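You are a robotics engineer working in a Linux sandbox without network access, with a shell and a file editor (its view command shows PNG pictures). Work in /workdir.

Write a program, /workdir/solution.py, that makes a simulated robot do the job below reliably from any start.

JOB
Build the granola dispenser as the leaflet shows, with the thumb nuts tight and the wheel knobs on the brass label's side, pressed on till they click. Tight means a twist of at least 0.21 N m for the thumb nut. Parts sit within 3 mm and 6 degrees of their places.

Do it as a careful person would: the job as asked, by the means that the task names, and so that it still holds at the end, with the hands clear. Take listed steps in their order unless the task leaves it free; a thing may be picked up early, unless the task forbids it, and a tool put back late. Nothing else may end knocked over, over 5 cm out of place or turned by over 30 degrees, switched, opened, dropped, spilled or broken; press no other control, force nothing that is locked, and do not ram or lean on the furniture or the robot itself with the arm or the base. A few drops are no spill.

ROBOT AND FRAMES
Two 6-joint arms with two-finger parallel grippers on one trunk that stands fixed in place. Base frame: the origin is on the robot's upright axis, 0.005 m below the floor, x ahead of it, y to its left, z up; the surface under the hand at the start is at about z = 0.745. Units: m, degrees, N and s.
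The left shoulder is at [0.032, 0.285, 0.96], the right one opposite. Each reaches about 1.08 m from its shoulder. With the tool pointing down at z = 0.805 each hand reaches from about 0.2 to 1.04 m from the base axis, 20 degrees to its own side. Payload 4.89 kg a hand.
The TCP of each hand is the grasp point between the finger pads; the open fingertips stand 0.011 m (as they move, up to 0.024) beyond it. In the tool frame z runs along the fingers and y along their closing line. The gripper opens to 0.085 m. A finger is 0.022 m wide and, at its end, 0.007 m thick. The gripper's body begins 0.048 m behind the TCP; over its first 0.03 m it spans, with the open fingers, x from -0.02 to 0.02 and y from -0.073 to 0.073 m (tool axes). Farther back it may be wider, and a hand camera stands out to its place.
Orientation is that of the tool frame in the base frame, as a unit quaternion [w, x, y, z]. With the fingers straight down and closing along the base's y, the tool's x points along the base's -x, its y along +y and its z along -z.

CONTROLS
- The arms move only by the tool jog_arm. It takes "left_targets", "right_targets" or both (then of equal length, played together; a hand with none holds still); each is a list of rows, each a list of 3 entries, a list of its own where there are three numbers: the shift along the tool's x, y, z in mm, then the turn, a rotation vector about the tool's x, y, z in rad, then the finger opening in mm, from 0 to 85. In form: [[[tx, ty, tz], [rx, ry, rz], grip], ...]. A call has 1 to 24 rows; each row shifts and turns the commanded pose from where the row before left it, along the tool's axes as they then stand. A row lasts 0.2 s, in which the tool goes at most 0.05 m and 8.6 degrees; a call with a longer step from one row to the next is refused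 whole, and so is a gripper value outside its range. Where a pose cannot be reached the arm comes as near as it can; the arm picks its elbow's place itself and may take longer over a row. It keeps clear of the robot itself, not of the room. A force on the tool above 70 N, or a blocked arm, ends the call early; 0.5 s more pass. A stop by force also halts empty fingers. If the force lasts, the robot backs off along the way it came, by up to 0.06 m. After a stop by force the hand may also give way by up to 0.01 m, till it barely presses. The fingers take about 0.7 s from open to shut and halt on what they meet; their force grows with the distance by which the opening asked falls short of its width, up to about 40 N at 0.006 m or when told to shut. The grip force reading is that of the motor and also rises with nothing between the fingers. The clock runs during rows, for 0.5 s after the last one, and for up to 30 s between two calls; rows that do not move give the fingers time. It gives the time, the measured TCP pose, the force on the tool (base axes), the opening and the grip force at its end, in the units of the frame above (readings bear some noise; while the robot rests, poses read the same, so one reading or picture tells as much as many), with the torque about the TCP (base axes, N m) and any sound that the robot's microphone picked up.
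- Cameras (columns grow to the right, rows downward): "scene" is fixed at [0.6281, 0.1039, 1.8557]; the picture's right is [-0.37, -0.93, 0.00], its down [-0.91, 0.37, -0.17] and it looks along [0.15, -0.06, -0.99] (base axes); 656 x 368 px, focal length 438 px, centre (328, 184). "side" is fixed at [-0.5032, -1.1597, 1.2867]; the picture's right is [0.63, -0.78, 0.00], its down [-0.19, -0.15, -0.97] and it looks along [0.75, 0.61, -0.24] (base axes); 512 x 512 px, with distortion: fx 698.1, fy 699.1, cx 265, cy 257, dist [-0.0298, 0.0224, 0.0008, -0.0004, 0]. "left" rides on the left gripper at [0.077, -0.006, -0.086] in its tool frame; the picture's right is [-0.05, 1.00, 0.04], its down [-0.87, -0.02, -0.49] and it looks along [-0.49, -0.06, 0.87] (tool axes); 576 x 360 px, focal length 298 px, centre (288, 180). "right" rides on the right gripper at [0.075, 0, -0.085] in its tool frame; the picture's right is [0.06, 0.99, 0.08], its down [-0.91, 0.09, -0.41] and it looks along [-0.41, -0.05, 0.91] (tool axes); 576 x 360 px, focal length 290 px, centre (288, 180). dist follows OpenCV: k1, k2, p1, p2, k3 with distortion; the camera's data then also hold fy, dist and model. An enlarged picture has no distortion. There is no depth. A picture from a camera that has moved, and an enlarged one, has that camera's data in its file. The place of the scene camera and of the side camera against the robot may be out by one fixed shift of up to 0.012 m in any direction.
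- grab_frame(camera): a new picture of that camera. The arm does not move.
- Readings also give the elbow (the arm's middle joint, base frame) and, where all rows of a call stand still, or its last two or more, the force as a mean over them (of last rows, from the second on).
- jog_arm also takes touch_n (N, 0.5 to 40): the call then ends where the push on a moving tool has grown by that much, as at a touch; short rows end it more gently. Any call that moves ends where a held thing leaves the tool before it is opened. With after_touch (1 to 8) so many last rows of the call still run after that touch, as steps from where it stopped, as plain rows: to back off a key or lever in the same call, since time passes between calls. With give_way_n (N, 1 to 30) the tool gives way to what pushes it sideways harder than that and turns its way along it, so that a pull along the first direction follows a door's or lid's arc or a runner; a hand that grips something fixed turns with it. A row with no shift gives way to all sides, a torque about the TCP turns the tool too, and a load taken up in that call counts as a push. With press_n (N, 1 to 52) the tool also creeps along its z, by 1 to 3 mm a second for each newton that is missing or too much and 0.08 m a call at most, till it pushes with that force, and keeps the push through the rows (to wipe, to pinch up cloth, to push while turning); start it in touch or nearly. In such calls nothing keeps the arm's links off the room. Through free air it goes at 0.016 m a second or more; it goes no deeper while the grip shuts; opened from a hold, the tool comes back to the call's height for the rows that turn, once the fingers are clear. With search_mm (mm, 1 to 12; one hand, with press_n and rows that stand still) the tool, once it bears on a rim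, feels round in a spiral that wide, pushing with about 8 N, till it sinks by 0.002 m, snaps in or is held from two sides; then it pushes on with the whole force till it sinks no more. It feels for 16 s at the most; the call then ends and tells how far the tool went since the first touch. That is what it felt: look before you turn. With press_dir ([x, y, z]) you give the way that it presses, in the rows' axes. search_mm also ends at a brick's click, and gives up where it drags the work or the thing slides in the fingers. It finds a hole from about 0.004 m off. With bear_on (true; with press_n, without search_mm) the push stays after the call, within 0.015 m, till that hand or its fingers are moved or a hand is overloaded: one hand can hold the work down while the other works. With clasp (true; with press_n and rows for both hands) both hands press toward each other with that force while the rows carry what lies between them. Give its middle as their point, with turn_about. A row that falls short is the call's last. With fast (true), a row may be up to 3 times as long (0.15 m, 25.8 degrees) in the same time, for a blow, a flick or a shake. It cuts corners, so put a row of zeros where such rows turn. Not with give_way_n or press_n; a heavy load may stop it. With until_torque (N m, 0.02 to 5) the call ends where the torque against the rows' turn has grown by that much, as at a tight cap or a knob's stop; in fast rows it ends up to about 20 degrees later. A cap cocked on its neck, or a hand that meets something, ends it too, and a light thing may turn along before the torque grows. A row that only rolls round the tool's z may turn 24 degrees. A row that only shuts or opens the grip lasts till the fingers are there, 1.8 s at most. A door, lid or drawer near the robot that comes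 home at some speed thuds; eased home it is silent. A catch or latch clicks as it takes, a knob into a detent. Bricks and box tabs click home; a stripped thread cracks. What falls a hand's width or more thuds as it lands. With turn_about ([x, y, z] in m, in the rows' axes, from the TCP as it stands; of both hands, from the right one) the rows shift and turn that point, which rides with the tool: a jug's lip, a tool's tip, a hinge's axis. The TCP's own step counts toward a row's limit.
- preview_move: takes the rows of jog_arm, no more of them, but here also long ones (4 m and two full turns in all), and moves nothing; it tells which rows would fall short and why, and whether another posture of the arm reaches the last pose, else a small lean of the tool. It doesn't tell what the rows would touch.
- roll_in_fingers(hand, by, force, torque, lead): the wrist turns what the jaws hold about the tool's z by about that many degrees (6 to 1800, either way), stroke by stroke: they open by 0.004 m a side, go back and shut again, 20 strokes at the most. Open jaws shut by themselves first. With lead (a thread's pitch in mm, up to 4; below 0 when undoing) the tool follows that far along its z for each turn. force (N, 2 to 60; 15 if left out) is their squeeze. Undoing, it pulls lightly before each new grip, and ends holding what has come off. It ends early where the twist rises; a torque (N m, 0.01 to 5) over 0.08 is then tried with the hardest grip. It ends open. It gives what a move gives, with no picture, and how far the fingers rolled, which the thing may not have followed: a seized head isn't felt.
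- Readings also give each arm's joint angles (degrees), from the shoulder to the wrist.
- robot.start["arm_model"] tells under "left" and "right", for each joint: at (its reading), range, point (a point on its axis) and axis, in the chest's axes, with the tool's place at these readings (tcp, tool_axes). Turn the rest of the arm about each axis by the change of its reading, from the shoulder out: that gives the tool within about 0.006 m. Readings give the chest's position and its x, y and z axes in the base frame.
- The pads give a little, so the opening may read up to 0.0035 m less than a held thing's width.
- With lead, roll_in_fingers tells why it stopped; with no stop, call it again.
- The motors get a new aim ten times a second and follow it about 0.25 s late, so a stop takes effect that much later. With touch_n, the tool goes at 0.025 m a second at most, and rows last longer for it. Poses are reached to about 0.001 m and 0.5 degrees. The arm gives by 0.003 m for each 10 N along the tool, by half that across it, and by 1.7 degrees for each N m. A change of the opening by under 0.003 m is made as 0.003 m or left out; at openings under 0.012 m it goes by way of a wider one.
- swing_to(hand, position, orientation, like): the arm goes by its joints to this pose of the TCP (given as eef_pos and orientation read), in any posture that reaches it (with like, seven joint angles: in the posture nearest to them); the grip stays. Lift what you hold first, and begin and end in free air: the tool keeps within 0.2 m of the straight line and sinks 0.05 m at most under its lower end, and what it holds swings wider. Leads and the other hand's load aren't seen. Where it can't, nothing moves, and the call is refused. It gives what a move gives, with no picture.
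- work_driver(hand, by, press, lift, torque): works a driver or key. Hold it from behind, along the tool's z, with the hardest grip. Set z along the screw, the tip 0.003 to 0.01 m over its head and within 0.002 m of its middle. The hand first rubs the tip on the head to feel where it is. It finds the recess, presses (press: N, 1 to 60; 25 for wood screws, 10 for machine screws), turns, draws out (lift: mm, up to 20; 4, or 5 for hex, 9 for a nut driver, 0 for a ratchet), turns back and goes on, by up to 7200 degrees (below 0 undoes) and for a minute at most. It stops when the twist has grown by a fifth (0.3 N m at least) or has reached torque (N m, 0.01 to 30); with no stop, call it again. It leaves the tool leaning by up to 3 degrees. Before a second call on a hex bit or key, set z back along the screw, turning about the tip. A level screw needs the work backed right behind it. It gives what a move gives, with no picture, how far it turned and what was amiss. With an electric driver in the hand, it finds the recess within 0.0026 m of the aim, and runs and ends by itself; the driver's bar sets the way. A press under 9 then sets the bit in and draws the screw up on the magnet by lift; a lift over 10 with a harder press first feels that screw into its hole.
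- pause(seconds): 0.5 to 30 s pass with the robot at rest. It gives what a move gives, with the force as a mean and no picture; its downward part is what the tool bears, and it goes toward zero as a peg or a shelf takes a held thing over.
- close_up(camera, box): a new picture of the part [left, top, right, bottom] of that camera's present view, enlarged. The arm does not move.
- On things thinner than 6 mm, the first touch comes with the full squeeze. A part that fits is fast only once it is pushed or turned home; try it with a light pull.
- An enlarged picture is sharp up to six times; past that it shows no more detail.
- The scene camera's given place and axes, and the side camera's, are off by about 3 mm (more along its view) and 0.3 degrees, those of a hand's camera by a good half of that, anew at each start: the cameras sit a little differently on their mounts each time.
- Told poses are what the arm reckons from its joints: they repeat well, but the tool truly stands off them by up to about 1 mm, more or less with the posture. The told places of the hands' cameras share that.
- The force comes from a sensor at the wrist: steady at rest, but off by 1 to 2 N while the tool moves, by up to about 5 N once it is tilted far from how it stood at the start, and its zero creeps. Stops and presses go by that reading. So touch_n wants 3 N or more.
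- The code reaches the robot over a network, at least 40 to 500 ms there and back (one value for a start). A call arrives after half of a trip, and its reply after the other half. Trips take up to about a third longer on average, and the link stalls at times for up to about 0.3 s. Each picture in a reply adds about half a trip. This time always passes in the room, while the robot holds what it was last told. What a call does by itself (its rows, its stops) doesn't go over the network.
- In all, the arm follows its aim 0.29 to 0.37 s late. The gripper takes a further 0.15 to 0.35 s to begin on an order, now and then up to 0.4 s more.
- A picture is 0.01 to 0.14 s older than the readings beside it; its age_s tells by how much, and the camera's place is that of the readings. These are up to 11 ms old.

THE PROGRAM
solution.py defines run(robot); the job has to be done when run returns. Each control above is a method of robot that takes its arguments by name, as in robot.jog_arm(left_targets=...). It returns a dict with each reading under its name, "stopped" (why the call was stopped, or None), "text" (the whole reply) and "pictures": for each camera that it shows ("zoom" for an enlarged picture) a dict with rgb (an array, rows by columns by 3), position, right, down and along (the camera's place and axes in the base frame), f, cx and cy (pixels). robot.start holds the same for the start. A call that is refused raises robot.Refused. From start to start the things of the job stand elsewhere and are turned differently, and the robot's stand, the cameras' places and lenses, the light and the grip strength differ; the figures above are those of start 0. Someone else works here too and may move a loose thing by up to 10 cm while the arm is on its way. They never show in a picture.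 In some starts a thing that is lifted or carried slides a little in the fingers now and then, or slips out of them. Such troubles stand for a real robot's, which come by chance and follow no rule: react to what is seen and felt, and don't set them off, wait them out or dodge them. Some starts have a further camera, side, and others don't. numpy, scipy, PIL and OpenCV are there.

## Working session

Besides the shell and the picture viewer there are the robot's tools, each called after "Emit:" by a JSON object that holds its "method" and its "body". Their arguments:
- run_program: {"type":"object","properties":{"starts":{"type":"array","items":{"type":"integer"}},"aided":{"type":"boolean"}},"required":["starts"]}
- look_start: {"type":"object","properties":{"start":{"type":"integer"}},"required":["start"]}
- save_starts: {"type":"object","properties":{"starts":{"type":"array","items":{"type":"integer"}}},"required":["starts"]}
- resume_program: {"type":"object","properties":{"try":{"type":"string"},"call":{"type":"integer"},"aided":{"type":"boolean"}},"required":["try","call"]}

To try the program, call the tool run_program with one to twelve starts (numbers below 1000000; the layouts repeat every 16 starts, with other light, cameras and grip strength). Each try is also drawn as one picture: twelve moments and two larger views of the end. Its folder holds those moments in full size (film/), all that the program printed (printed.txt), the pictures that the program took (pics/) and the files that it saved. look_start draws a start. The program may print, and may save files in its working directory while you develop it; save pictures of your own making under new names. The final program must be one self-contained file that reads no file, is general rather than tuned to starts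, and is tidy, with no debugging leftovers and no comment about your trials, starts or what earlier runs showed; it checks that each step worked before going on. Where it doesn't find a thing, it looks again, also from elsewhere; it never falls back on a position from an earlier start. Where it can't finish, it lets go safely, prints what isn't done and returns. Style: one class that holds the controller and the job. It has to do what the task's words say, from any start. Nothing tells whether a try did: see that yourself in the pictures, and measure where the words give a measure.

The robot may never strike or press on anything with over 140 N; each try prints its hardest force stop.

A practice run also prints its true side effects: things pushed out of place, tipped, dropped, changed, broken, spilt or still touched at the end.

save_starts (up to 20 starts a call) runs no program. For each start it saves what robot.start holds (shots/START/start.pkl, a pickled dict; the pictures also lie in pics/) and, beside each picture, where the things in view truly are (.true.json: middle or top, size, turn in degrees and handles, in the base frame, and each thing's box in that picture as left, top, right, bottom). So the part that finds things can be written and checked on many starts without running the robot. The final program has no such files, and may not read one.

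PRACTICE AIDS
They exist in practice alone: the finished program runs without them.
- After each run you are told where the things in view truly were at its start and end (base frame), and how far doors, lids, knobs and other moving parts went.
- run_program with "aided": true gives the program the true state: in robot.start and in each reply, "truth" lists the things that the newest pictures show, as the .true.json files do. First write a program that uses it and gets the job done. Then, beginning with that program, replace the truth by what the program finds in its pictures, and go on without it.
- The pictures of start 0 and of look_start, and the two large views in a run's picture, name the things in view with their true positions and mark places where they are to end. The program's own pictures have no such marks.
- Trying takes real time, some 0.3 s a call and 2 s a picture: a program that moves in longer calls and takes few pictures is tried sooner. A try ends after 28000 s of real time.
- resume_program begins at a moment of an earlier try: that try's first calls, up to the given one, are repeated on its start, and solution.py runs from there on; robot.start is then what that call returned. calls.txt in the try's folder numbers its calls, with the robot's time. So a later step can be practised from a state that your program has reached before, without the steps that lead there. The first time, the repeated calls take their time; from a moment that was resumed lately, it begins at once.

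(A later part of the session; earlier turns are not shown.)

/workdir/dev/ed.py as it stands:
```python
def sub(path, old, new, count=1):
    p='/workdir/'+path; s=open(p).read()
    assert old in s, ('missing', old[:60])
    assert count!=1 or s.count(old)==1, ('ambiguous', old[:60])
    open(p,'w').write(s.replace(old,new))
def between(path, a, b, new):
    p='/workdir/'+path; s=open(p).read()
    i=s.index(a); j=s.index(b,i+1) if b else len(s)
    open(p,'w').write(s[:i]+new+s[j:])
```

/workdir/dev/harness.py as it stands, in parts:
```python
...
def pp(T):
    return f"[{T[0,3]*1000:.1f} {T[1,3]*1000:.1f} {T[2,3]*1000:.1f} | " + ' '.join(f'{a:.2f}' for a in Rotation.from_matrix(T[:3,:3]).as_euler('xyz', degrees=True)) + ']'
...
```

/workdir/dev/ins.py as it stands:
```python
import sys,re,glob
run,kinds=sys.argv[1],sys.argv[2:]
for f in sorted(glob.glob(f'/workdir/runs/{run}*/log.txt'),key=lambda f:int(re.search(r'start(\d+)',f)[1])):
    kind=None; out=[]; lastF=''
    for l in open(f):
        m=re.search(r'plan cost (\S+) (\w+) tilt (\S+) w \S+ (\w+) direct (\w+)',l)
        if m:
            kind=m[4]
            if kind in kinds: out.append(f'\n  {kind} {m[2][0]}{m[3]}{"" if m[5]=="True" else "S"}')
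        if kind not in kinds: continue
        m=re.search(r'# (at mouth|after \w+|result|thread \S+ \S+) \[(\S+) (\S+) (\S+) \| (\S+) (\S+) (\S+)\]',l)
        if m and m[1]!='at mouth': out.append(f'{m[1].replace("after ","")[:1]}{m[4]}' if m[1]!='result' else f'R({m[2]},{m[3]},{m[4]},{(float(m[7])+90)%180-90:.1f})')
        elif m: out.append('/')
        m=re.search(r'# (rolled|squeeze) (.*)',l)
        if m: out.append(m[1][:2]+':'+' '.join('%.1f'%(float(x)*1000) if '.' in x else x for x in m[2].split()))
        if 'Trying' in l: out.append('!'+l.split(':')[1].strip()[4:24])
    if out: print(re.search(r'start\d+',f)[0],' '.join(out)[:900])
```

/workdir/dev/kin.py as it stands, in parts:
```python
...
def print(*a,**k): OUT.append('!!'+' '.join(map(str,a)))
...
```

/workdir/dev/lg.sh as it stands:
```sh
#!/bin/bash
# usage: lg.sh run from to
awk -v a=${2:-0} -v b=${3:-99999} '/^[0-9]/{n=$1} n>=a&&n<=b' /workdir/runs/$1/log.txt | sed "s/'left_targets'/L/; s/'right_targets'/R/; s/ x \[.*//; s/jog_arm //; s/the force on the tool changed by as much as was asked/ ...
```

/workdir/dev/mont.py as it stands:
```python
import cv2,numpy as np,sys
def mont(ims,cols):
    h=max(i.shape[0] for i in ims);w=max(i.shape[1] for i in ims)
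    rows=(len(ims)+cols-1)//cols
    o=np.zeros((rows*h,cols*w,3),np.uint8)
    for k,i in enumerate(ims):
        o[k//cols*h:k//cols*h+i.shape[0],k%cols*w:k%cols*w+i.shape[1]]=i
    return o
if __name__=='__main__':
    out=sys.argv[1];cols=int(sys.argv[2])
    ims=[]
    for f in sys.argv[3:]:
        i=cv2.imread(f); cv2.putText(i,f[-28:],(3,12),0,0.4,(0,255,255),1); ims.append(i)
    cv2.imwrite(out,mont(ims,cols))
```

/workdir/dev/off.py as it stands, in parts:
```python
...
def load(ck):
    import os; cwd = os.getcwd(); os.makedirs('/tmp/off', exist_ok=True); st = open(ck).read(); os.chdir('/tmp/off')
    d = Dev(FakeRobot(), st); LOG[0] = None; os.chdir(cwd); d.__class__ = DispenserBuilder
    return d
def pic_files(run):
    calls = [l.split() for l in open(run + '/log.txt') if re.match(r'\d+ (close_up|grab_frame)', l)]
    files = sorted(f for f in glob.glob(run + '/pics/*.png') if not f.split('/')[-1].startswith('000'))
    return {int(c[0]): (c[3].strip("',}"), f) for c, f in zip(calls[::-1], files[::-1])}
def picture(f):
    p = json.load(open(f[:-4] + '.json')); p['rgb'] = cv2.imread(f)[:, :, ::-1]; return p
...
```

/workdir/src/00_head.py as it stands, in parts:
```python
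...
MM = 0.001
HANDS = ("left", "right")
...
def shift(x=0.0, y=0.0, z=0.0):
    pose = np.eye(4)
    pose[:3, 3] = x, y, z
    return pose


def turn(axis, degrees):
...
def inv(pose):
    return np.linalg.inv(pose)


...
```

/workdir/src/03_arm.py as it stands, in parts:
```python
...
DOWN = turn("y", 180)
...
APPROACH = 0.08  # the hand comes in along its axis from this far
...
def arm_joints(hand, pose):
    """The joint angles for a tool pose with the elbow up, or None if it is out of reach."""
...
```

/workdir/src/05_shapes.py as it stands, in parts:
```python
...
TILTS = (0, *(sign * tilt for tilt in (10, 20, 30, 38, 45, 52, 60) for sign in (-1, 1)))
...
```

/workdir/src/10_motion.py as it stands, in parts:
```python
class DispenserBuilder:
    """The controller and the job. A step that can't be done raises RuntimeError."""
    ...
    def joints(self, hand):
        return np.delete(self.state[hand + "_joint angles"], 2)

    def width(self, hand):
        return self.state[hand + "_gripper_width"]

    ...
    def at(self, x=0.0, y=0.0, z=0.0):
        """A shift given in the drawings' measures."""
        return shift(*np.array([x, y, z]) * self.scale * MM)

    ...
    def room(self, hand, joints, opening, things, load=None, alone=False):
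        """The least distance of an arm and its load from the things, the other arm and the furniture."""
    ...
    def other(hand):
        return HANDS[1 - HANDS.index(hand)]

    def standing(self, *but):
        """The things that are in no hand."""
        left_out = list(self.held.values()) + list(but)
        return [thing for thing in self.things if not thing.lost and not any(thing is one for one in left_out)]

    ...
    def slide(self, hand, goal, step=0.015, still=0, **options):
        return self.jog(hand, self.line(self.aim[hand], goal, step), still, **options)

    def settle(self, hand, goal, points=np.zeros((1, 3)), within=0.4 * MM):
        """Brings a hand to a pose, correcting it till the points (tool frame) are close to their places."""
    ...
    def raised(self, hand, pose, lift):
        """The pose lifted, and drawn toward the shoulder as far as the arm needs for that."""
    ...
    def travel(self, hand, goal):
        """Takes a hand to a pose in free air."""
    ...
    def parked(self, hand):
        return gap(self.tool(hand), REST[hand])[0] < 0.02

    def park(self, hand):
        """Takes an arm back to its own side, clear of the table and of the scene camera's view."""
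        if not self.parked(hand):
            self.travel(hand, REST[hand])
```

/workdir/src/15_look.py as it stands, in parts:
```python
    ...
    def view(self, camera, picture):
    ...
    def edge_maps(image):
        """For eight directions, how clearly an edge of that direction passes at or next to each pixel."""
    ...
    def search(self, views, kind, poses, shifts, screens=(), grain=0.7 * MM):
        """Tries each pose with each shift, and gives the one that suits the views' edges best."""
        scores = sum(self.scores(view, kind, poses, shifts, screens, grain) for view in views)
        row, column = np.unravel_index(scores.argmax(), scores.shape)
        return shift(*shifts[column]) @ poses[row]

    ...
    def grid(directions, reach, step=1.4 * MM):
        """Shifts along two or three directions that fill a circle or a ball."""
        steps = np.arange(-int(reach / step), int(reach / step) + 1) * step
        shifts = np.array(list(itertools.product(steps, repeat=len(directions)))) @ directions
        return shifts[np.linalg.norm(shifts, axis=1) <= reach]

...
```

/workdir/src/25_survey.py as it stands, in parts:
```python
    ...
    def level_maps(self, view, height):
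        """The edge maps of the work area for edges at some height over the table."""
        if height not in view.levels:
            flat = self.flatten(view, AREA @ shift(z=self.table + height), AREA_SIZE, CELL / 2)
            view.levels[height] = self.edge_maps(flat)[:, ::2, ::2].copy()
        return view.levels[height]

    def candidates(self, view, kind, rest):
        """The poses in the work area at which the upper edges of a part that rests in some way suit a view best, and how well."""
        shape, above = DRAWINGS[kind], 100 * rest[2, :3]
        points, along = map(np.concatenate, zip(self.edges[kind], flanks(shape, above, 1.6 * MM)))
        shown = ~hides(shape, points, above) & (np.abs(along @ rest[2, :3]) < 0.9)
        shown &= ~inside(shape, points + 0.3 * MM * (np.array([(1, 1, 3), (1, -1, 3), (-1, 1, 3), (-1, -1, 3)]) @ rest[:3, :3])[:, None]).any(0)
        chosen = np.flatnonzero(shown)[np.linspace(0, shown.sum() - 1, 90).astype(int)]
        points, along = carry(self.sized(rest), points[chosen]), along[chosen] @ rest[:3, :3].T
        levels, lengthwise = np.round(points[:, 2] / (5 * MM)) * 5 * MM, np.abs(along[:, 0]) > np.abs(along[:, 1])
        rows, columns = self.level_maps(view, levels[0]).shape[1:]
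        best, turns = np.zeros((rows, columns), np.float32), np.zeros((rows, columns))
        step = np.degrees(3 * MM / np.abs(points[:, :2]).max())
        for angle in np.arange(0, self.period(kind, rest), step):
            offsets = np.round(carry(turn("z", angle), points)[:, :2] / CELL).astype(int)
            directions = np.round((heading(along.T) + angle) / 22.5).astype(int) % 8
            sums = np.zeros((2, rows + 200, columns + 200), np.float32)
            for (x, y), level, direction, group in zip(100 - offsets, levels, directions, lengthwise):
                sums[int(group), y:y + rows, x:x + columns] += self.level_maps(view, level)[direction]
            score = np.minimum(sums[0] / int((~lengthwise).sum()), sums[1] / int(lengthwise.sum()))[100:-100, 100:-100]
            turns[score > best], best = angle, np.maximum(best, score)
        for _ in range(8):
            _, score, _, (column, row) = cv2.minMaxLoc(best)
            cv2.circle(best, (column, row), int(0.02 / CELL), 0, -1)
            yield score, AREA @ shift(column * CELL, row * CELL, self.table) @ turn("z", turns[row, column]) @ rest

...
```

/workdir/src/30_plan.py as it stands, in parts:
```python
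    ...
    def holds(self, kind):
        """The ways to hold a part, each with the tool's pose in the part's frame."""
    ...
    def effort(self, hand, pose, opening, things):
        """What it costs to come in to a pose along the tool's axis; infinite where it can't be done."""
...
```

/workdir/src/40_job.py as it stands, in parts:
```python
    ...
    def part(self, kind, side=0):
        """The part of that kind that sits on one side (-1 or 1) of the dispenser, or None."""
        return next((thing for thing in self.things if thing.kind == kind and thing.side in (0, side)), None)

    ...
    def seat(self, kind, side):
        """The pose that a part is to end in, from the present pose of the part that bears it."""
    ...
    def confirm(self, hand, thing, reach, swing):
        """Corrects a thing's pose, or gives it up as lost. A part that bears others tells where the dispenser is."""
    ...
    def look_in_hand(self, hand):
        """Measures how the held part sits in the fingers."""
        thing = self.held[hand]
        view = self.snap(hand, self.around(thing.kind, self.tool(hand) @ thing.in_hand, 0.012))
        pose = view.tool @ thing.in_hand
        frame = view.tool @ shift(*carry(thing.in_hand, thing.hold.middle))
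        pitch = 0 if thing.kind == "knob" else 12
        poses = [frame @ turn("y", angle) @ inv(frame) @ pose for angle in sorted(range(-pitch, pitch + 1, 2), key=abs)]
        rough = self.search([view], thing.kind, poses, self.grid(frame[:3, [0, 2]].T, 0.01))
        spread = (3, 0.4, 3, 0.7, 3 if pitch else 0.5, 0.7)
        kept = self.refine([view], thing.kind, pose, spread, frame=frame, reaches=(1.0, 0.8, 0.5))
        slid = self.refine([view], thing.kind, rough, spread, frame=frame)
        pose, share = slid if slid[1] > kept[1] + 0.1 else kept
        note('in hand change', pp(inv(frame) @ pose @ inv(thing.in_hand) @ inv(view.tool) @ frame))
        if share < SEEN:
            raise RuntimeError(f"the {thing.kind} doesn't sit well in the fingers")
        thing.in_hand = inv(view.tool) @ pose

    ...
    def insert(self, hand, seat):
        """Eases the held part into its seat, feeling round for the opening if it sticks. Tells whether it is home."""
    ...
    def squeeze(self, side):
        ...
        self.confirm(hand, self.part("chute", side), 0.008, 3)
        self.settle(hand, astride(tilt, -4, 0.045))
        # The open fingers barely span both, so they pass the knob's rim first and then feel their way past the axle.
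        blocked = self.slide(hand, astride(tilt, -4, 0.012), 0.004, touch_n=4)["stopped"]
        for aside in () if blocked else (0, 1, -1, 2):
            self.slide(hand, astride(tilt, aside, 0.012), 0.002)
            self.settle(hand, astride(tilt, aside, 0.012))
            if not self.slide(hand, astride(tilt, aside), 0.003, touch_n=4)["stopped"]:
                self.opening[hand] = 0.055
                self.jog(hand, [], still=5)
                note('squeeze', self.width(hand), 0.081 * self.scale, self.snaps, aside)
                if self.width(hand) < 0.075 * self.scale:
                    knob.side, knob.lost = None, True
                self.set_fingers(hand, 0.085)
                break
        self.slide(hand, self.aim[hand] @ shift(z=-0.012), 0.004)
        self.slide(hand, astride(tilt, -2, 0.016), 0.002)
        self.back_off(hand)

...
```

```bash
cd /workdir && tail -3 runs/028_start72/calls.txt | cut -c1-200; wc runs/028_start72/printed.txt; grep "#" runs/028_start72/log.txt | grep -v "travel" | cut -c1-90 | tr '\n' ';' | sed 's/   # //g'; echo; ls -la --time-style=full-iso runs/028_start72 | head -20; free -m; echo ====; grep "#" runs/028_start71/log.txt | grep "examined\|suspect\|spot\|Trying\|plan\|STEP\|scene err" | cut -c1-110 | sed 's/   # //g' | tr '\n' ';' | cut -c1-5000
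```

```text
74 98.5 s close_up
75 98.8 s close_up
76 99.1 s close_up
0 0 0 runs/028_start72/printed.txt
fit pads [1] share 0.93 [554.2 227.5 1093.5 | -179.98 -0.01 -179.98];lens [0.3 0.3 0.8 | -0.00 -0.00 0.00];fit pads [3] share 0.92 [635.9 -212.8 1090.0 | 180.00 -0.00 179.99];lens [-1.5 1.1 -0.7 | -0.00 -0.00 -0.00];spot bridge 0.67;spot base 0.53;spot lid 0.44;spot lid 0.43;spot knob 0.7;spot knob 0.0;spot wheel 0.5;spot wheel 0.48;spot nut 0.74;spot nut 0.71;spot hopper 0.61;spot hopper 0.54;spot chute 0.54;spot chute 0.45;spot dish 0.54;spot dish 0.54;spot knob 0.0;spot knob 0.0;spot knob 0.71;fit bridge [54] share 0.93 [650.5 -154.9 745.2 | -0.01 -0.02 71.13];scene error [4.3 -3.0 -4.3 | 0.00 0.00 0.00] 0.9347004830889515 0.7452960989991791;spot base 0.55;spot lid 0.45;spot lid 0.43;spot knob 0.71;spot knob 0.0;
total 2156
drwxr-xr-x  4 agent agent    4096 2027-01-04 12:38:42.396004345 +0000 .
drwxr-xr-x 85 agent agent    4096 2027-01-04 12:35:46.019997899 +0000 ..
-rw-r--r--  1 agent agent    1429 1970-01-01 00:00:00.000000000 +0000 calls.txt
-rw-r--r--  1 agent agent   64457 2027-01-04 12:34:34.313106742 +0000 f_0001_001_pads.jpg
-rw-r--r--  1 agent agent   64717 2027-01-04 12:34:37.872848280 +0000 f_0003_002_pads.jpg
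-rw-r--r--  1 agent agent   62320 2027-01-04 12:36:48.864000196 +0000 f_0054_003_bridge.jpg
drwxr-xr-x  2 agent agent    4096 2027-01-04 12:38:41.848004325 +0000 film
-rw-r--r--  1 agent agent 1869921 1970-01-01 00:00:00.000000000 +0000 film.png
-rw-r--r--  1 agent agent    9230 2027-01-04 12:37:59.132002764 +0000 log.txt
-rw-r--r--  1 agent agent     856 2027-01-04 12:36:48.833808824 +0000 looks.pkl
drwxr-xr-x  2 agent agent    4096 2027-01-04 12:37:14.637476806 +0000 pics
-rw-r--r--  1 agent agent       0 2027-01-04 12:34:32.838127140 +0000 printed.txt
-rw-r--r--  1 agent agent  102229 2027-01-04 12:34:32.543151907 +0000 solution.py
               total        used        free      shared  buff/cache   available
Mem:            3984         363        3350          13         509        3621
Swap:              0           0           0
====
spot bridge 0.64;spot base 0.59;spot lid 0.61;spot lid 0.5;spot knob 0.71;spot knob 0.0;spot wheel 0.5;spot wheel 0.45;spot nut 0.63;spot nut 0.56;spot hopper 0.5;spot hopper 0.48;spot chute 0.53;spot chute 0.49;spot dish 0.62;spot dish 0.0;spot knob 0.0;spot dish 0.0;spot knob 0.1;spot dish 0.0;spot knob 0.0;spot dish 0.46;spot knob 0.0;spot knob 0.18;spot knob 0.0;spot knob 0.13;spot knob 0.45;scene error [4.1 1.6 -10.4 | -0.00 0.00 0.00] 0.9575234222026023 0.7477113304234991;spot base 0.6;spot lid 0.63;spot lid 0.5;spot knob 0.72;spot knob 0.0;spot wheel 0.51;spot wheel 0.46;spot nut 0.65;spot nut 0.59;spot hopper 0.53;spot hopper 0.47;spot chute 0.54;spot chute 0.49;spot dish 0.63;spot dish 0.22;spot knob 0.1;spot dish 0.16;spot knob 0.15;spot dish 0.51;spot knob 0.0;spot knob 0.16;spot knob 0.0;spot knob 0.0;spot knob 0.68;STEP survey () True 261.2 cpu 59;STEP read_label () True 265.5 cpu 60;plan cost 0.58 left tilt 0 w 0.056 dish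 direct True;STEP add ('dish', 1) True 295.5 cpu 62;plan cost 2.55 left tilt -20 w 0.056 dish direct True;Trying again: the fingers missed the dish.;spot dish 0.22;suspect 0.25 [ 0.96 -0.05  0.76];suspect 0.15 [ 0.89 -0.02  0.79];suspect 0.14 [ 1.09 -0.09  0.79];suspect 0.13 [ 0.93 -0.01  0.79];examined dish 723 3 [959.9 -50.1 745.6 | 0.04 0.01 155.77];plan cost 5.77 right tilt 30 w 0.056 dish direct True;Trying again: the right arm didn't arrive: stopped in row 11 (right hand): the force on the tool passed i;Trying again: the right arm didn't arrive: stopped in row 11 (right hand): the force on the tool passed i;Trying again: the right arm didn't arrive: stopped in row 13 (right hand): the force on the tool passed i;Trying again: the right arm didn't arrive: stopped in row 12 (right hand): the force on the tool passed i;Trying again: the right arm didn't arrive: stopped in row 13 (right hand): the force on the tool passed i;Trying again: the right arm didn't arrive: stopped in row 15 (right hand): the force on the tool passed i;Trying again: the right arm didn't arrive: stopped in row 14 (right hand): the force on the tool passed i;Trying again: the right arm didn't arrive: stopped in row 14 (right hand): the force on the tool passed i;Trying again: the right arm didn't arrive: stopped in row 14 (right hand): the force on the tool passed i;Trying again: the right arm didn't arrive: stopped in row 14 (right hand): the arm was blocked (forearm o;Trying again: the right arm didn't arrive: stopped in row 14 (right hand): the force on the tool passed i;Trying again: the right arm didn't arrive: stopped in row 15 (right hand): the force on the tool passed i;Trying again: the right arm didn't arrive: stopped in row 3 (right hand): the arm was blocked (forearm on;STEP add ('dish',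 -1) False 492.8 cpu 87;
```

View /workdir/runs/028_start71/film.png

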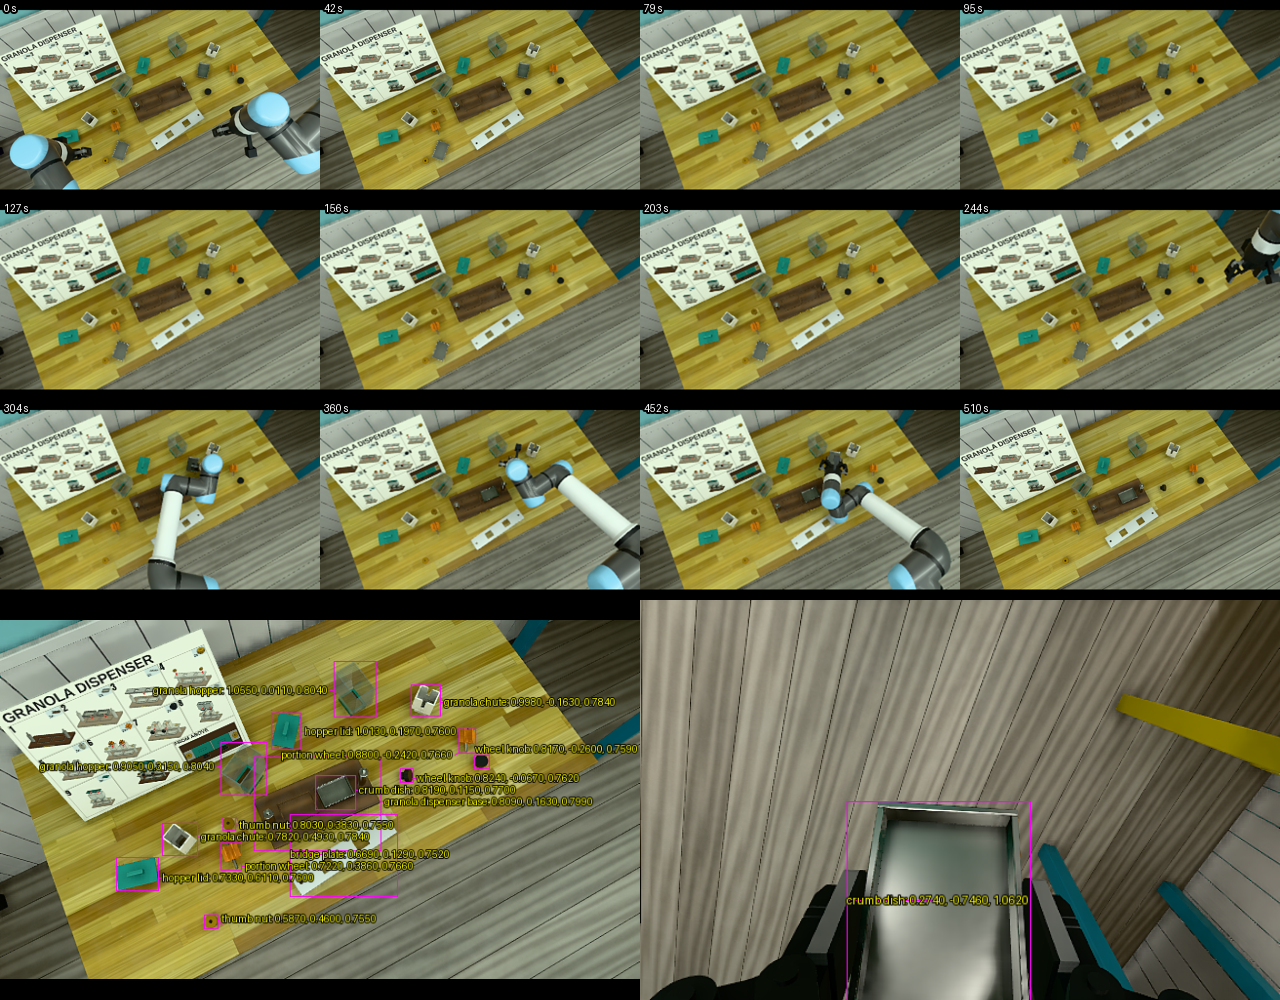

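```bash
cd /workdir && W=250 dev/lg.sh 028_start71 230 246 | grep -v close_up; ls runs/028_start71/ck*
```

```text
230 {R: 18} 360.4 r [0.9189, -0.0315, 0.8426] F[-1.0, 1.0, -1.0] M[-0.14, -0.22, -0.02] w0.0704 g0.0 
   # travel miss [-0.3 -0.1 -0.4 | -0.06 -0.22 -0.10]
   # fit dish [231] share 0.83 [960.4 -51.7 747.2 | 0.04 0.01 155.53]
   # look dish moved [-1.1 1.2 1.5 | -0.00 -0.00 -0.24]
232 {R: 3} 362.1 r [0.9355, -0.0411, 0.814] F[-2.4, 0.2, -0.1] M[-0.02, -0.31, 0.08] w0.0704 g0.0 
233 {R: 11, touch_n: 5} 365.1 r [0.9563, -0.0503, 0.7751] F[-2.4, 0.7, -0.4] M[-0.1, -0.36, 0.04] w0.0704 g0.1 
   # fit dish [234] share 0.85 [960.0 -51.6 746.9 | 0.04 0.00 155.75]
   # look dish moved [0.4 0.0 -0.3 | -0.00 -0.00 0.23]
235 {R: 2} 367.6 r [0.9562, -0.0503, 0.775] F[-2.0, 0.1, -0.5] M[-0.03, -0.3, 0.05] w0.0556 g37.5 
   # width 0.0556 0.05553635848775094
236 {R: 24} 374.1 r [0.8197, -0.0176, 0.9037] F[-1.2, -0.4, -1.0] M[0.07, -0.19, -0.03] w0.0556 g38.0 
237 {R: 20} 378.9 r [0.7417, 0.0945, 0.8593] F[-2.0, -0.6, -0.8] M[0.11, -0.26, -0.17] w0.0556 g37.3 
   # travel miss [0.4 -0.3 -0.4 | -0.15 0.19 -0.07]
238 grab_frame right}  taken
   # fit base [238] share 0.96 [818.1 150.6 748.0 | 0.03 0.01 -79.11]
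   # look base moved [-0.1 0.5 0.5 | 0.00 0.00 -0.09]
   # fit dish [239] share 0.45 [741.0 99.6 831.3 | 0.08 -0.56 -79.22]
   # fit dish [239] share 0.68 [741.5 96.3 837.6 | 0.28 -11.47 -79.23]
   # in hand change [2.1 0.1 -5.0 | -0.12 -11.73 0.07]
240 {R: 9} 382.4 r [0.8101, 0.1932, 0.8133] F[-1.4, -2.4, 0.4] M[0.21, -0.18, -0.2] w0.0556 g38.0 
   # travel miss [0.6 0.3 -0.1 | 0.02 0.03 -0.20]
241 {R: 4} 384.1 r [0.8098, 0.1923, 0.7948] F[-0.8, -0.3, 6.7] M[-0.03, -0.35, -0.13] w0.0556 g38.0 
   # miss [-1.7 0.2 2.5 | 0.07 0.23 0.14]
242 {R: 2} 385.2 r [0.8098, 0.193, 0.7931] F[-2.3, 0.0, 9.6] M[-0.17, -0.23, -0.18] w0.0556 g37.5 
   # miss [-1.1 0.1 0.8 | -0.08 0.21 0.08]
243 {R: 2} 386.4 r [0.8098, 0.1935, 0.7918] F[-1.7, 0.3, 9.6] M[-0.22, -0.08, -0.12] w0.0556 g38.3 
   # miss [-0.6 -0.0 -0.5 | -0.08 0.21 0.08]
244 {R: 2} 387.6 r [0.8099, 0.1931, 0.7917] F[-0.9, 1.6, 7.9] M[-0.1, -0.25, -0.11] w0.0556 g38.2 
   # at mouth [-0.5 0.1 8.0 | 0.05 0.27 -0.33]
245 {R: 6, touch_n: 6} 389.2 r [0.8099, 0.1928, 0.7903] F[-0.9, -1.4, 2.3] M[0.1, -0.12, -0.11] w0.0556 g37.6 stopped in row 5: TOUCH (line)
   # after descent [-0.3 0.0 6.7 | -0.03 0.53 -0.37]
246 {R: 7, press_n: 7, press_dir: [-0.67, 0.0, 0.74]} 391.4 r [0.81, 0.1927, 0.7902] F[-5.5, -5.0, 8.2] M[0.25, -0.21, -0.19] w0.0556 g37.4 
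   # after press [-0.2 0.1 6.6 | -0.04 0.67 -0.18]
runs/028_start71/ck_0178.txt
runs/028_start71/ck_0181.txt
runs/028_start71/ck_0196.txt
runs/028_start71/ck_0279.txt
```

```bash
cd /workdir && W=210 dev/lg.sh 028_start71 247 270 | grep -v "close_up\|miss\|grab" | sed 's/ M\[[^]]*\]//' | tail -32;  python3 dev/mont.py v/m1.png 2 runs/028_start71/f_0239*
```

```text
   # in hand change [1.5 0.1 0.7 | -0.11 -12.56 0.11]
252 {R: 12} 413.4 r [0.8046, 0.1866, 0.8101] F[-1.5, -1.2, 0.1] w0.0556 g37.1 
253 {R: 4} 415.0 r [0.805, 0.1868, 0.7933] F[-2.5, -1.6, 8.0] w0.0556 g37.6 
254 {R: 2} 416.2 r [0.805, 0.1876, 0.7907] F[-0.5, 1.4, 9.4] w0.0556 g38.0 
255 {R: 2} 417.4 r [0.8045, 0.1867, 0.7904] F[-0.7, 1.9, 9.5] w0.0556 g37.6 
256 {R: 2} 418.6 r [0.8045, 0.1868, 0.7899] F[-0.7, 1.6, 9.4] w0.0556 g37.7 
   # at mouth [-0.2 -0.0 8.4 | 0.05 -0.09 0.06]
257 {R: 6, touch_n: 6} 420.1 r [0.8045, 0.1869, 0.788] F[-1.5, -1.6, 2.1] w0.0556 g37.8 stopped in row 4: TOUCH (line)
   # after descent [-0.4 -0.0 6.5 | 0.01 0.21 0.10]
258 {R: 7, press_n: 7, press_dir: [-0.81, -0.0, 0.58]} 422.3 r [0.8043, 0.1858, 0.7877] F[-1.9, -0.9, 6.7] w0.0556 g37.8 
   # after press [0.7 -0.4 6.2 | 0.13 -0.02 0.01]
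259 {R: 3, press_n: 8, press_dir: [-0.81, -0.0, 0.58], search_mm: 3} 427.8 r [0.8037, 0.1843, 0.7871] F[-1.5, -1.6, 1.4] w0.0556 g38.0 the right tool went since the first touch: [-0.0008, 
   # after search [1.9 -1.3 5.7 | 0.19 0.48 0.21]
260 {R: 4} 429.4 r [0.8037, 0.1852, 0.8102] F[-1.3, -1.1, -0.8] w0.0556 g37.3 
261 {R: 11} 433.2 r [0.7611, 0.1195, 0.8111] F[-1.2, -1.2, 0.4] w0.0556 g37.7 
   # fit base [262] share 0.95 [812.2 147.8 748.1 | 0.04 0.02 -78.27]
   # look base moved [0.0 -0.6 -0.1 | 0.01 0.00 0.02]
   # fit dish [263] share 0.41 [759.8 128.3 793.4 | 0.41 -0.31 -78.59]
   # fit dish [263] share 0.62 [759.3 128.7 793.5 | 0.25 -10.20 -78.29]
   # in hand change [1.6 0.1 1.2 | 0.01 -10.28 0.05]
264 {R: 11} 437.7 r [0.8037, 0.1855, 0.8107] F[-2.0, -1.5, -1.1] w0.0556 g38.2 stops so far: 1, the hardest at 70 N | stopped in row 11: the force on the tool passed its limit at 70 N (the 
   # Trying again: the right arm didnt arrive: stopped in row 11: the force on the tool passed its limit at 70 N (the readings are from after the stop); the commanded pose is now the measured one.
265 {R: 24} 443.7 r [0.8874, 0.1236, 0.9165] F[-2.1, -0.1, -1.1] w0.0556 g37.8 stops so far: 1, the hardest at 70 N
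266 {R: 24} 449.3 r [0.9493, -0.046, 1.0043] F[-2.3, 1.5, -2.5] w0.0556 g37.1 stops so far: 1, the hardest at 70 N
267 {R: 11} 452.0 r [0.9536, -0.0492, 0.8158] F[-3.3, 1.0, -2.0] w0.0556 g37.1 stops so far: 2, the hardest at 166 N | stopped in row 11: the force on the tool passed its limit at 166 N (t
   # Trying again: the right arm didnt arrive: stopped in row 11: the force on the tool passed its limit at 166 N (the readings are from after the stop); the commanded pose is now the measured one.
268 {R: 14} 455.1 r [0.949, -0.0476, 0.8244] F[-3.2, 1.0, -2.0] w0.0556 g37.2 stops so far: 3, the hardest at 166 N | stopped in row 13: the force on the tool passed its limit at 84 N (the
   # Trying again: the right arm didnt arrive: stopped in row 13: the force on the tool passed its limit at 84 N (the readings are from after the stop); the commanded pose is now the measured one.
269 {R: 13} 458.1 r [0.9489, -0.0463, 0.8244] F[-3.2, 0.2, -0.5] w0.0556 g37.6 stops so far: 4, the hardest at 166 N | stopped in row 12: the force on the tool passed its limit at 77 N (th
   # Trying again: the right arm didnt arrive: stopped in row 12: the force on the tool passed its limit at 77 N (the readings are from after the stop); the commanded pose is now the measured one.
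270 {R: 13} 461.5 r [0.9497, -0.0431, 0.7961] F[-13.4, 20.1, -36.6] w0.0556 g37.3 stops so far: 5, the hardest at 179 N | stopped in row 13: the force on the tool passed its limit at 179 N
   # Trying again: the right arm didnt arrive: stopped in row 13: the force on the tool passed its limit at 179 N (the readings are from after the stop); the commanded pose is now the measured one.
```

```bash
cd /workdir && python3 dev/mont.py v/m1.png 2 runs/028_start71/f_0234* runs/028_start71/f_0239* runs/028_start71/f_0251* $(ls runs/028_start71/f_0263* | tail -1); W=210 dev/lg.sh 028_start71 247 251 | grep -v "close_up\|miss\|grab" | sed 's/ M\[[^]]*\]//'; for f in runs/02[478]_*/log.txt; do awk -v f=$f '/plan cost/{k=$10;t=$7} /in hand change/{gsub(/[\[\]]/,""); if ($10>2.5||$10<-2.5||$5>3||$5<-3||$7>3||$7<-3) print substr(f,6,11),k,t,$5,$6,$7,$9,$10,$11}' $f; done
```

```text
247 {R: 3, press_n: 8, press_dir: [-0.67, 0.0, 0.74], search_mm: 3} 404.4 r [0.8048, 0.1888, 0.7887] F[-6.7, -6.5, 4.8] w0.0556 g37.9 the right tool went since the first touch: [-0.0052, -
   # after search [2.1 -6.0 5.2 | -0.41 2.05 0.96]
248 {R: 5} 406.1 r [0.8061, 0.1904, 0.8102] F[-1.2, -1.4, 0.1] w0.0556 g38.0 
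249 {R: 8} 409.2 r [0.7423, 0.0928, 0.8127] F[-0.9, -0.7, 0.2] w0.0556 g37.0 
   # fit base [250] share 0.94 [812.8 147.9 748.2 | 0.04 0.01 -78.29]
   # look base moved [1.6 -5.7 0.1 | 0.01 -0.00 0.82]
   # fit dish [251] share 0.40 [741.4 98.0 791.2 | 0.02 0.16 -79.26]
   # fit dish [251] share 0.68 [741.5 97.8 792.5 | 0.01 -12.52 -79.28]
   # in hand change [1.5 0.1 0.7 | -0.11 -12.56 0.11]
024_start49 chute -30 1.9 0.0 3.7 -0.00 0.59 -0.03
024_start49 wheel 0 0.2 0.3 3.5 0.06 -1.15 0.14
024_start49 lid -20 2.2 0.1 4.6 -0.40 0.77 0.13
024_start49 lid -20 3.7 0.1 7.7 -0.06 0.74 -0.17
024_start58 nut 0 -2.7 0.0 4.3 -0.14 -0.16 -0.00
024_start58 wheel 0 0.3 0.2 4.9 0.02 -0.46 -0.21
024_start58 knob 45 -6.2 0.1 10.8 0.01 0.08 0.02
024_start59 lid -30 1.7 0.0 3.7 -0.00 4.98 -0.09
027_start48 lid -20 2.2 0.3 8.2 -0.23 1.90 -0.14
027_start66 dish 0 -1.4 -0.2 4.1 -0.11 -0.30 -0.04
028_start71 dish 30 2.1 0.1 -5.0 -0.12 -11.73 0.07
028_start71 dish 30 1.5 0.1 0.7 -0.11 -12.56 0.11
028_start71 dish 30 1.6 0.1 1.2 0.01 -10.28 0.05
028_start74 hopper -30 1.4 -0.1 3.5 -0.25 -0.25 -0.21
028_start74 lid -20 2.0 0.1 7.5 -0.07 1.57 -0.03
028_start77 hopper -30 2.7 0.0 4.3 0.11 -0.47 0.20
028_start77 hopper -10 0.6 0.1 3.6 0.36 -0.06 0.31
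028_start77 lid -30 2.6 0.1 4.3 -0.01 0.35 0.05
028_start78 bridge -10 0.1 -0.0 -0.1 0.16 -4.46 0.11
028_start81 dish 0 0.5 -0.1 6.4 -0.27 -0.12 -0.19
```

View /workdir/v/m1.png

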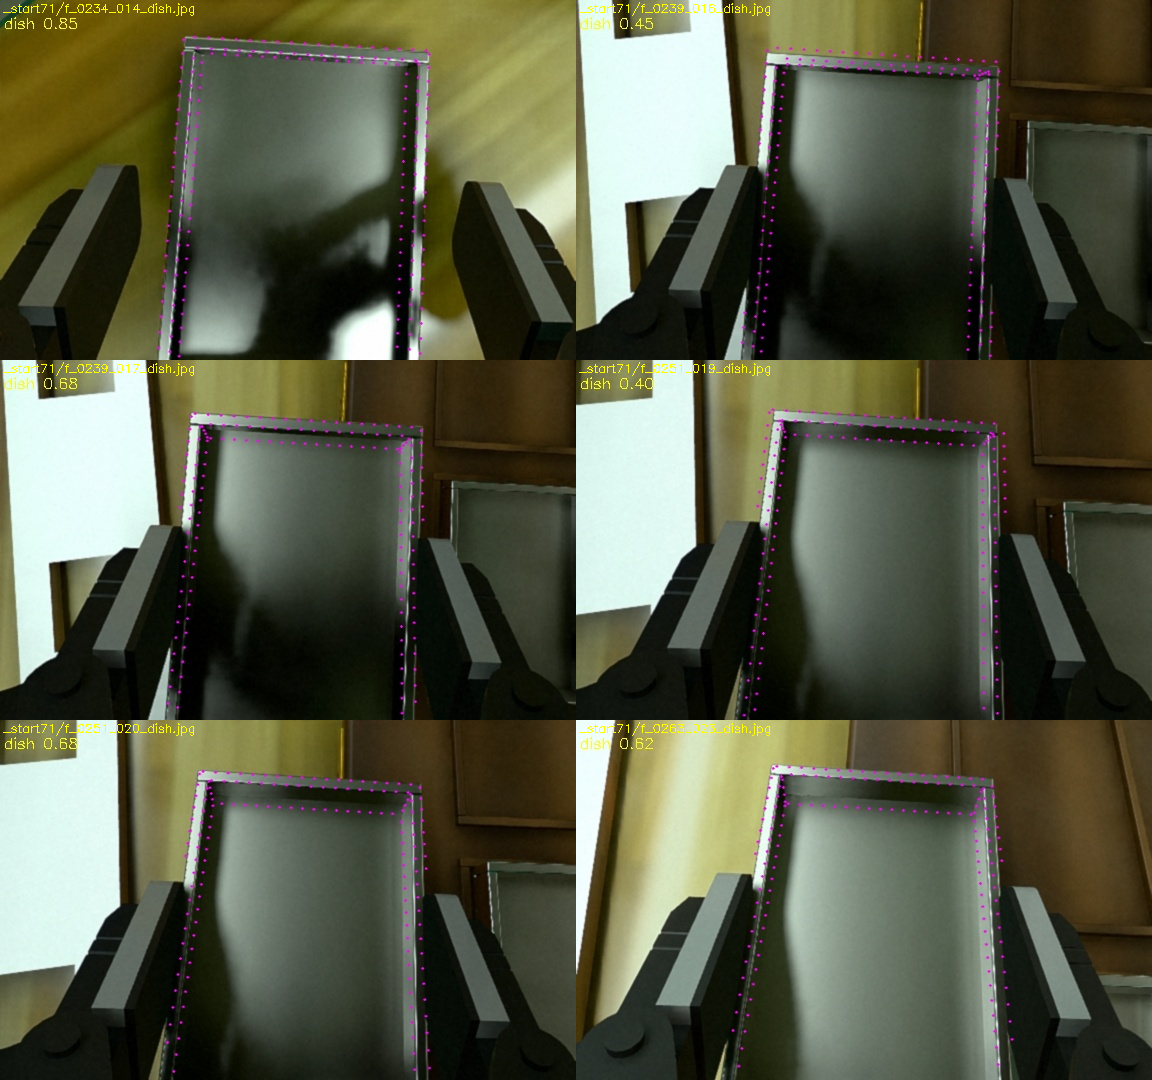

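```bash
cd /workdir && python3 dev/ins.py 028_start78 bridge | tr '\n' ' '; python3 dev/ins.py 024_start59 lid | tr '\n' ' '; python3 - <<'EOF'
exec(open('/workdir/dev/off.py').read())
import glob
d=load(sorted(glob.glob('runs/028_start73/ck*'))[-1])
side=[t.side for t in d.things if t.kind=='knob' and t.side][0]
knob=d.part('knob',side); things=d.standing(knob,d.part('wheel',side))
def astride(tilt, aside=0.0, back=0.0):
    return d.seat("wheel", side) @ d.at(y=aside - 13.5) @ turn("y", tilt) @ DOWN @ shift(z=-0.006 - back)
print()
for h in HANDS: print(h,[round(d.effort(h,astride(t),0.085,things),1) for t in TILTS])
print(d.joints('left'),arm_joints('left',d.aim['left']),arm_joints('left',astride(0,-4,APPROACH)))
for t in d.standing(): print(t.kind,round(d.room('left',d.joints('left'),d.width('left'),[t]),3),end='; ')
for h in (.15,.24,.37):
    s=d.raised('left',d.aim['left'],d.table+h-d.aim['left'][2,3]); print(pp(s),arm_joints('left',s))
EOF
```

```text
start78    bridge l-10 / d18.5 p16.9 s11.8 / d22.5 p19.9 s0.3 R(0.9,1.1,0.5,-0.4) start59    lid r-30 !lid doesn't sit well !lid slipped out of t    lid r-30 / h2.3 d0.2 R(-0.2,0.3,-0.3,0.3)    lid l-38 / h2.4 d-0.1 R(-0.3,0.8,-0.4,-0.2) 
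left [inf, inf, inf, inf, inf, inf, inf, inf, inf, inf, inf, inf, inf, inf, inf]
right [inf, inf, inf, inf, inf, inf, inf, inf, inf, inf, inf, inf, inf, inf, inf]
[-25.5  44.1  70.1 101.2  45.9  71.7] [-25.47  44.02  70.19 101.38  45.83  71.79] None
leaflet 0.1; bridge 0.1; base 0.1; lid 0.1; lid 0.1; knob 0.1; knob 0.1; wheel 0.1; wheel 0.1; nut 0.1; nut 0.1; hopper 0.1; hopper 0.1; chute 0.1; chute 0.1; dish 0.1; dish 0.1; [832.8 452.9 913.4 | -179.88 -45.63 -77.57] [-25.47  44.02  70.19 101.38  45.83  71.79]
[832.8 452.9 971.0 | -179.88 -45.63 -77.57] [-25.47  41.05  66.49  94.71  45.83  71.79]
[832.8 452.9 1101.0 | -179.88 -45.63 -77.57] [-25.47  37.87  52.58  77.62  45.83  71.79]
```

```bash
cd /workdir && cat > /tmp/e6.py <<'EOF'
import sys; sys.path.insert(0,'/workdir/dev')
from ed import *
between('src/40_job.py','''        pitch = 0 if thing.kind == "knob" else 12''','''        kept = self.refine''','''        slides = self.grid(frame[:3, [0, 2]].T, 0.013, MM)
        rough = self.search([view], thing.kind, [pose], slides[slides @ frame[:3, 2] > -1.5 * MM])
        spread = (3, 0.4, 3, 0.7, 0.7, 0.7)
''')
sub('src/40_job.py','''"""Measures how the held part sits in the fingers."""''','''"""Measures how the held part sits in the fingers: it may have slid outward."""''')
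between('src/40_job.py','''        def astride(tilt''','''                self.opening[hand] = 0.055''','''        def astride(stance, aside=0.0, back=0.0):
            return self.seat("wheel", side) @ self.at(y=aside - 13.5) @ stance @ shift(z=-0.006 - back)

        stances = [turn("y", tilt) @ DOWN @ turn("z", flip) for tilt in TILTS for flip in (0, 180)]
        hand, stance = min(itertools.product(HANDS, stances),
                           key=lambda one: self.parked(one[0]) + self.effort(one[0], astride(one[1]), 0.085, things))
        self.park(self.other(hand))
        self.opening[hand] = 0.085
        self.travel(hand, astride(stance, -4, APPROACH))
        self.confirm(hand, self.part("chute", side), 0.008, 3)
        self.settle(hand, astride(stance, -4, 0.045))
        # The open fingers barely span both, so they pass the knob's rim first and then feel their way past the axle.
        blocked = self.slide(hand, astride(stance, -4, 0.012), 0.004, touch_n=4)["stopped"]
        for aside in () if blocked else (0, 1, -1, 2):
            self.slide(hand, astride(stance, aside, 0.012), 0.002)
            self.settle(hand, astride(stance, aside, 0.012))
            if not self.slide(hand, astride(stance, aside), 0.003, touch_n=4)["stopped"]:
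''')
sub('src/40_job.py','astride(tilt, -2, 0.016)','astride(stance, -2, 0.016)')
sub('src/25_survey.py','self.edge_maps(flat)[:, ::2, ::2].copy()','np.rint(100 * self.edge_maps(flat)[:, ::2, ::2]).astype(np.int8)')
sub('src/25_survey.py','''"""The edge maps of the work area for edges at some height over the table."""''','''"""The edge maps of the work area, in hundredths, for edges at some height over the table."""''')
sub('src/25_survey.py','np.zeros((2, rows + 200, columns + 200), np.float32)','np.zeros((2, rows + 200, columns + 200), np.int16)')
sub('src/25_survey.py','''np.minimum(sums[0] / int((~lengthwise).sum()), sums[1] / int(lengthwise.sum()))[100:-100, 100:-100]''','''np.minimum(*sums[:, 100:-100, 100:-100] / np.float32(100 * np.bincount(lengthwise))[:, None, None])''')
EOF
python3 /tmp/e6.py; cat > dev/ih.py <<'EOF'
exec(open('/workdir/dev/off.py').read())
cv2.setNumThreads(1)
N=[]
def note(*a): N.append(a)
R={}
for run in sorted(sum((glob.glob('/workdir/runs/'+a) for a in sys.argv[1:]),[])):
    cks=sorted(glob.glob(run+'/ck*'))
    if not cks: continue
    d=load(cks[0]); pf=pic_files(run); first=False
    for l in open(run+'/log.txt'):
        m=re.search(r'plan cost (\S+) (\w+) tilt (\S+) w (\S+) (\w+) direct True',l)
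        if m: hand,tilt,w,kind=m[2],int(m[3]),float(m[4]),m[5]; first=True
        m=re.search(r'# fit \w+ \[(\d+)\]',l)
        if m: n=int(m[1])
        if 'in hand change' in l and first:
            first=False
            if kind in('hopper','wheel'): continue
            hold=next(h for h in d.holds(kind) if h.tilt==tilt and abs(h.width-w)<.002)
            p=picture(pf[n][1]); d.state[hand+'_gripper_width']=hold.width; v=d.view(hand,p)
            d.snap=lambda *a:v; d.tool=lambda h:v.tool; sh=[]; rf=DispenserBuilder.refine
            def refine(*a,**k):
                o=rf(d,*a,**k); sh.append(round(o[1],2)); return o
            d.refine=refine
            d.held[hand]=SimpleNamespace(kind=kind,hold=hold,in_hand=inv(hold.pose))
            try: d.look_in_hand(hand)
            except RuntimeError as e: builtins.print(e)
            f=lambda s:np.array([float(x) for x in re.findall(r'-?\d+\.\d+',s)])
            a,b=f(l),f(N[-1][1]); R.setdefault(kind,[]).append(np.r_[b,max(sh)])
            if np.abs(a-b).max()>1.2 or np.abs(b).max()>2.5: builtins.print(run[-11:],n,kind,tilt,a,b,*sh)
for k,v in R.items(): builtins.print(k,len(v),np.median(v,0),np.percentile(np.abs(v),85,axis=0)[:6],np.min(v,0)[6])
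EOF
OMP_NUM_THREADS=1 python3 dev/ih.py "02[478]_*"
```

```text
024_start49 251 chute -30 [ 1.9   0.    3.7  -0.    0.59 -0.03] [ 2.1   0.    4.2  -0.04 -0.57  0.  ] 0.41 0.87
024_start49 433 lid -20 [ 2.2   0.1   4.6  -0.4   0.77  0.13] [ 2.2   0.1   4.6  -0.35  0.41  0.15] 0.26 0.55
024_start49 453 lid -20 [ 3.7   0.1   7.7  -0.06  0.74 -0.17] [ 3.7   0.1   7.6  -0.01  0.37 -0.11] 0.15 0.65
024_start51 359 lid 20 [ 0.3   0.1  -0.4  -0.1  -1.7   0.29] [-0.    0.   -0.3  -0.14 -0.13  0.16] 0.74 0.76
024_start55 371 lid -20 [ 0.9  -0.   -0.7  -0.05  2.26  0.08] [ 0.4   0.1  -1.   -0.25 -0.08 -0.02] 0.68 0.69
024_start58 128 nut 0 [-2.7   0.    4.3  -0.14 -0.16 -0.  ] [-2.6   0.1   4.2  -0.16 -0.08  0.  ] 0.7 0.7
024_start58 298 knob 45 [-6.2   0.1  10.8   0.01  0.08  0.02] [-6.2   0.   10.8   0.03  0.22  0.04] 0.37 0.91
024_start59 362 lid -30 [ 1.7   0.    3.7  -0.    4.98 -0.09] [ 0.6   0.1   3.2   0.07 -0.38 -0.06] 0.21 0.66
024_start60 369 lid -20 [ 1.   -0.1   0.3   0.16  2.07 -0.18] [ 0.9  -0.2   0.1  -0.08  0.07  0.03] 0.64 0.8
024_start61 510 lid -20 [-1.   -0.1   0.5   0.11  1.72  0.3 ] [-1.2  -0.    0.5   0.14  0.14  0.02] 0.42 0.74
027_start48 678 lid -20 [ 2.2   0.3   8.2  -0.23  1.9  -0.14] [ 1.2   0.3   8.5  -0.3   0.68  0.07] 0.21 0.7
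027_start66 115 dish 0 [-1.4  -0.2   4.1  -0.11 -0.3  -0.04] [-1.6  -0.2   3.9  -0.05  0.28  0.12] 0.57 0.81
027_start66 726 lid -20 [-3.   -0.2   0.2   0.46 -1.31 -0.17] [-3.   -0.3   0.5   0.49 -0.41 -0.05] 0.49 0.81
027_start68 117 dish 20 [ 0.5  -0.1   0.5  -0.12  0.28 -0.  ] [ 3.1  -0.2   1.9  -0.06 -0.11 -0.11] 0.53 0.64
028_start71 239 dish 30 [  2.1    0.1   -5.    -0.12 -11.73   0.07] [-1.2   0.2   0.3   0.04 -0.4   0.2 ] 0.48 0.95
028_start74 344 lid -20 [ 2.    0.1   7.5  -0.07  1.57 -0.03] [ 2.   -0.1   6.5   0.01 -0.24  0.24] 0.14 0.77
028_start77 476 lid -30 [ 2.6   0.1   4.3  -0.01  0.35  0.05] [ 2.6   0.1   4.3  -0.02  0.31  0.04] 0.31 0.68
028_start81 132 dish 0 [ 0.5  -0.1   6.4  -0.27 -0.12 -0.19] [ 0.5  -0.1   6.4  -0.28 -0.1  -0.18] 0.32 0.86
028_start81 274 chute -30 [ 0.9   0.1   2.6  -0.03 -0.22  0.11] [ 0.8   0.1   2.6  -0.04 -0.2   0.1 ] 0.32 0.83
dish 59 [-0.2   0.    0.2  -0.06  0.05  0.02  0.85] [0.8  0.2  0.83 0.26 0.31 0.19] 0.64
bridge 27 [-0.1   0.    0.2  -0.02  0.09  0.    0.94] [0.71 0.1  0.7  0.16 0.25 0.22] 0.72
nut 51 [ 0.    0.    0.1  -0.02 -0.09  0.    0.96] [0.7  0.1  0.7  0.25 0.26 0.  ] 0.7
chute 50 [-0.05  0.    0.2   0.   -0.15 -0.06  0.88] [0.8  0.1  0.8  0.28 0.38 0.2 ] 0.71
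knob 44 [-0.1   0.    0.2   0.   -0.11 -0.03  0.94] [0.7  0.1  0.75 0.16 0.24 0.18] 0.85
lid 39 [ 0.    0.    0.4  -0.01  0.03 -0.02  0.76] [1.76 0.2  1.87 0.36 0.4  0.21] 0.52
```

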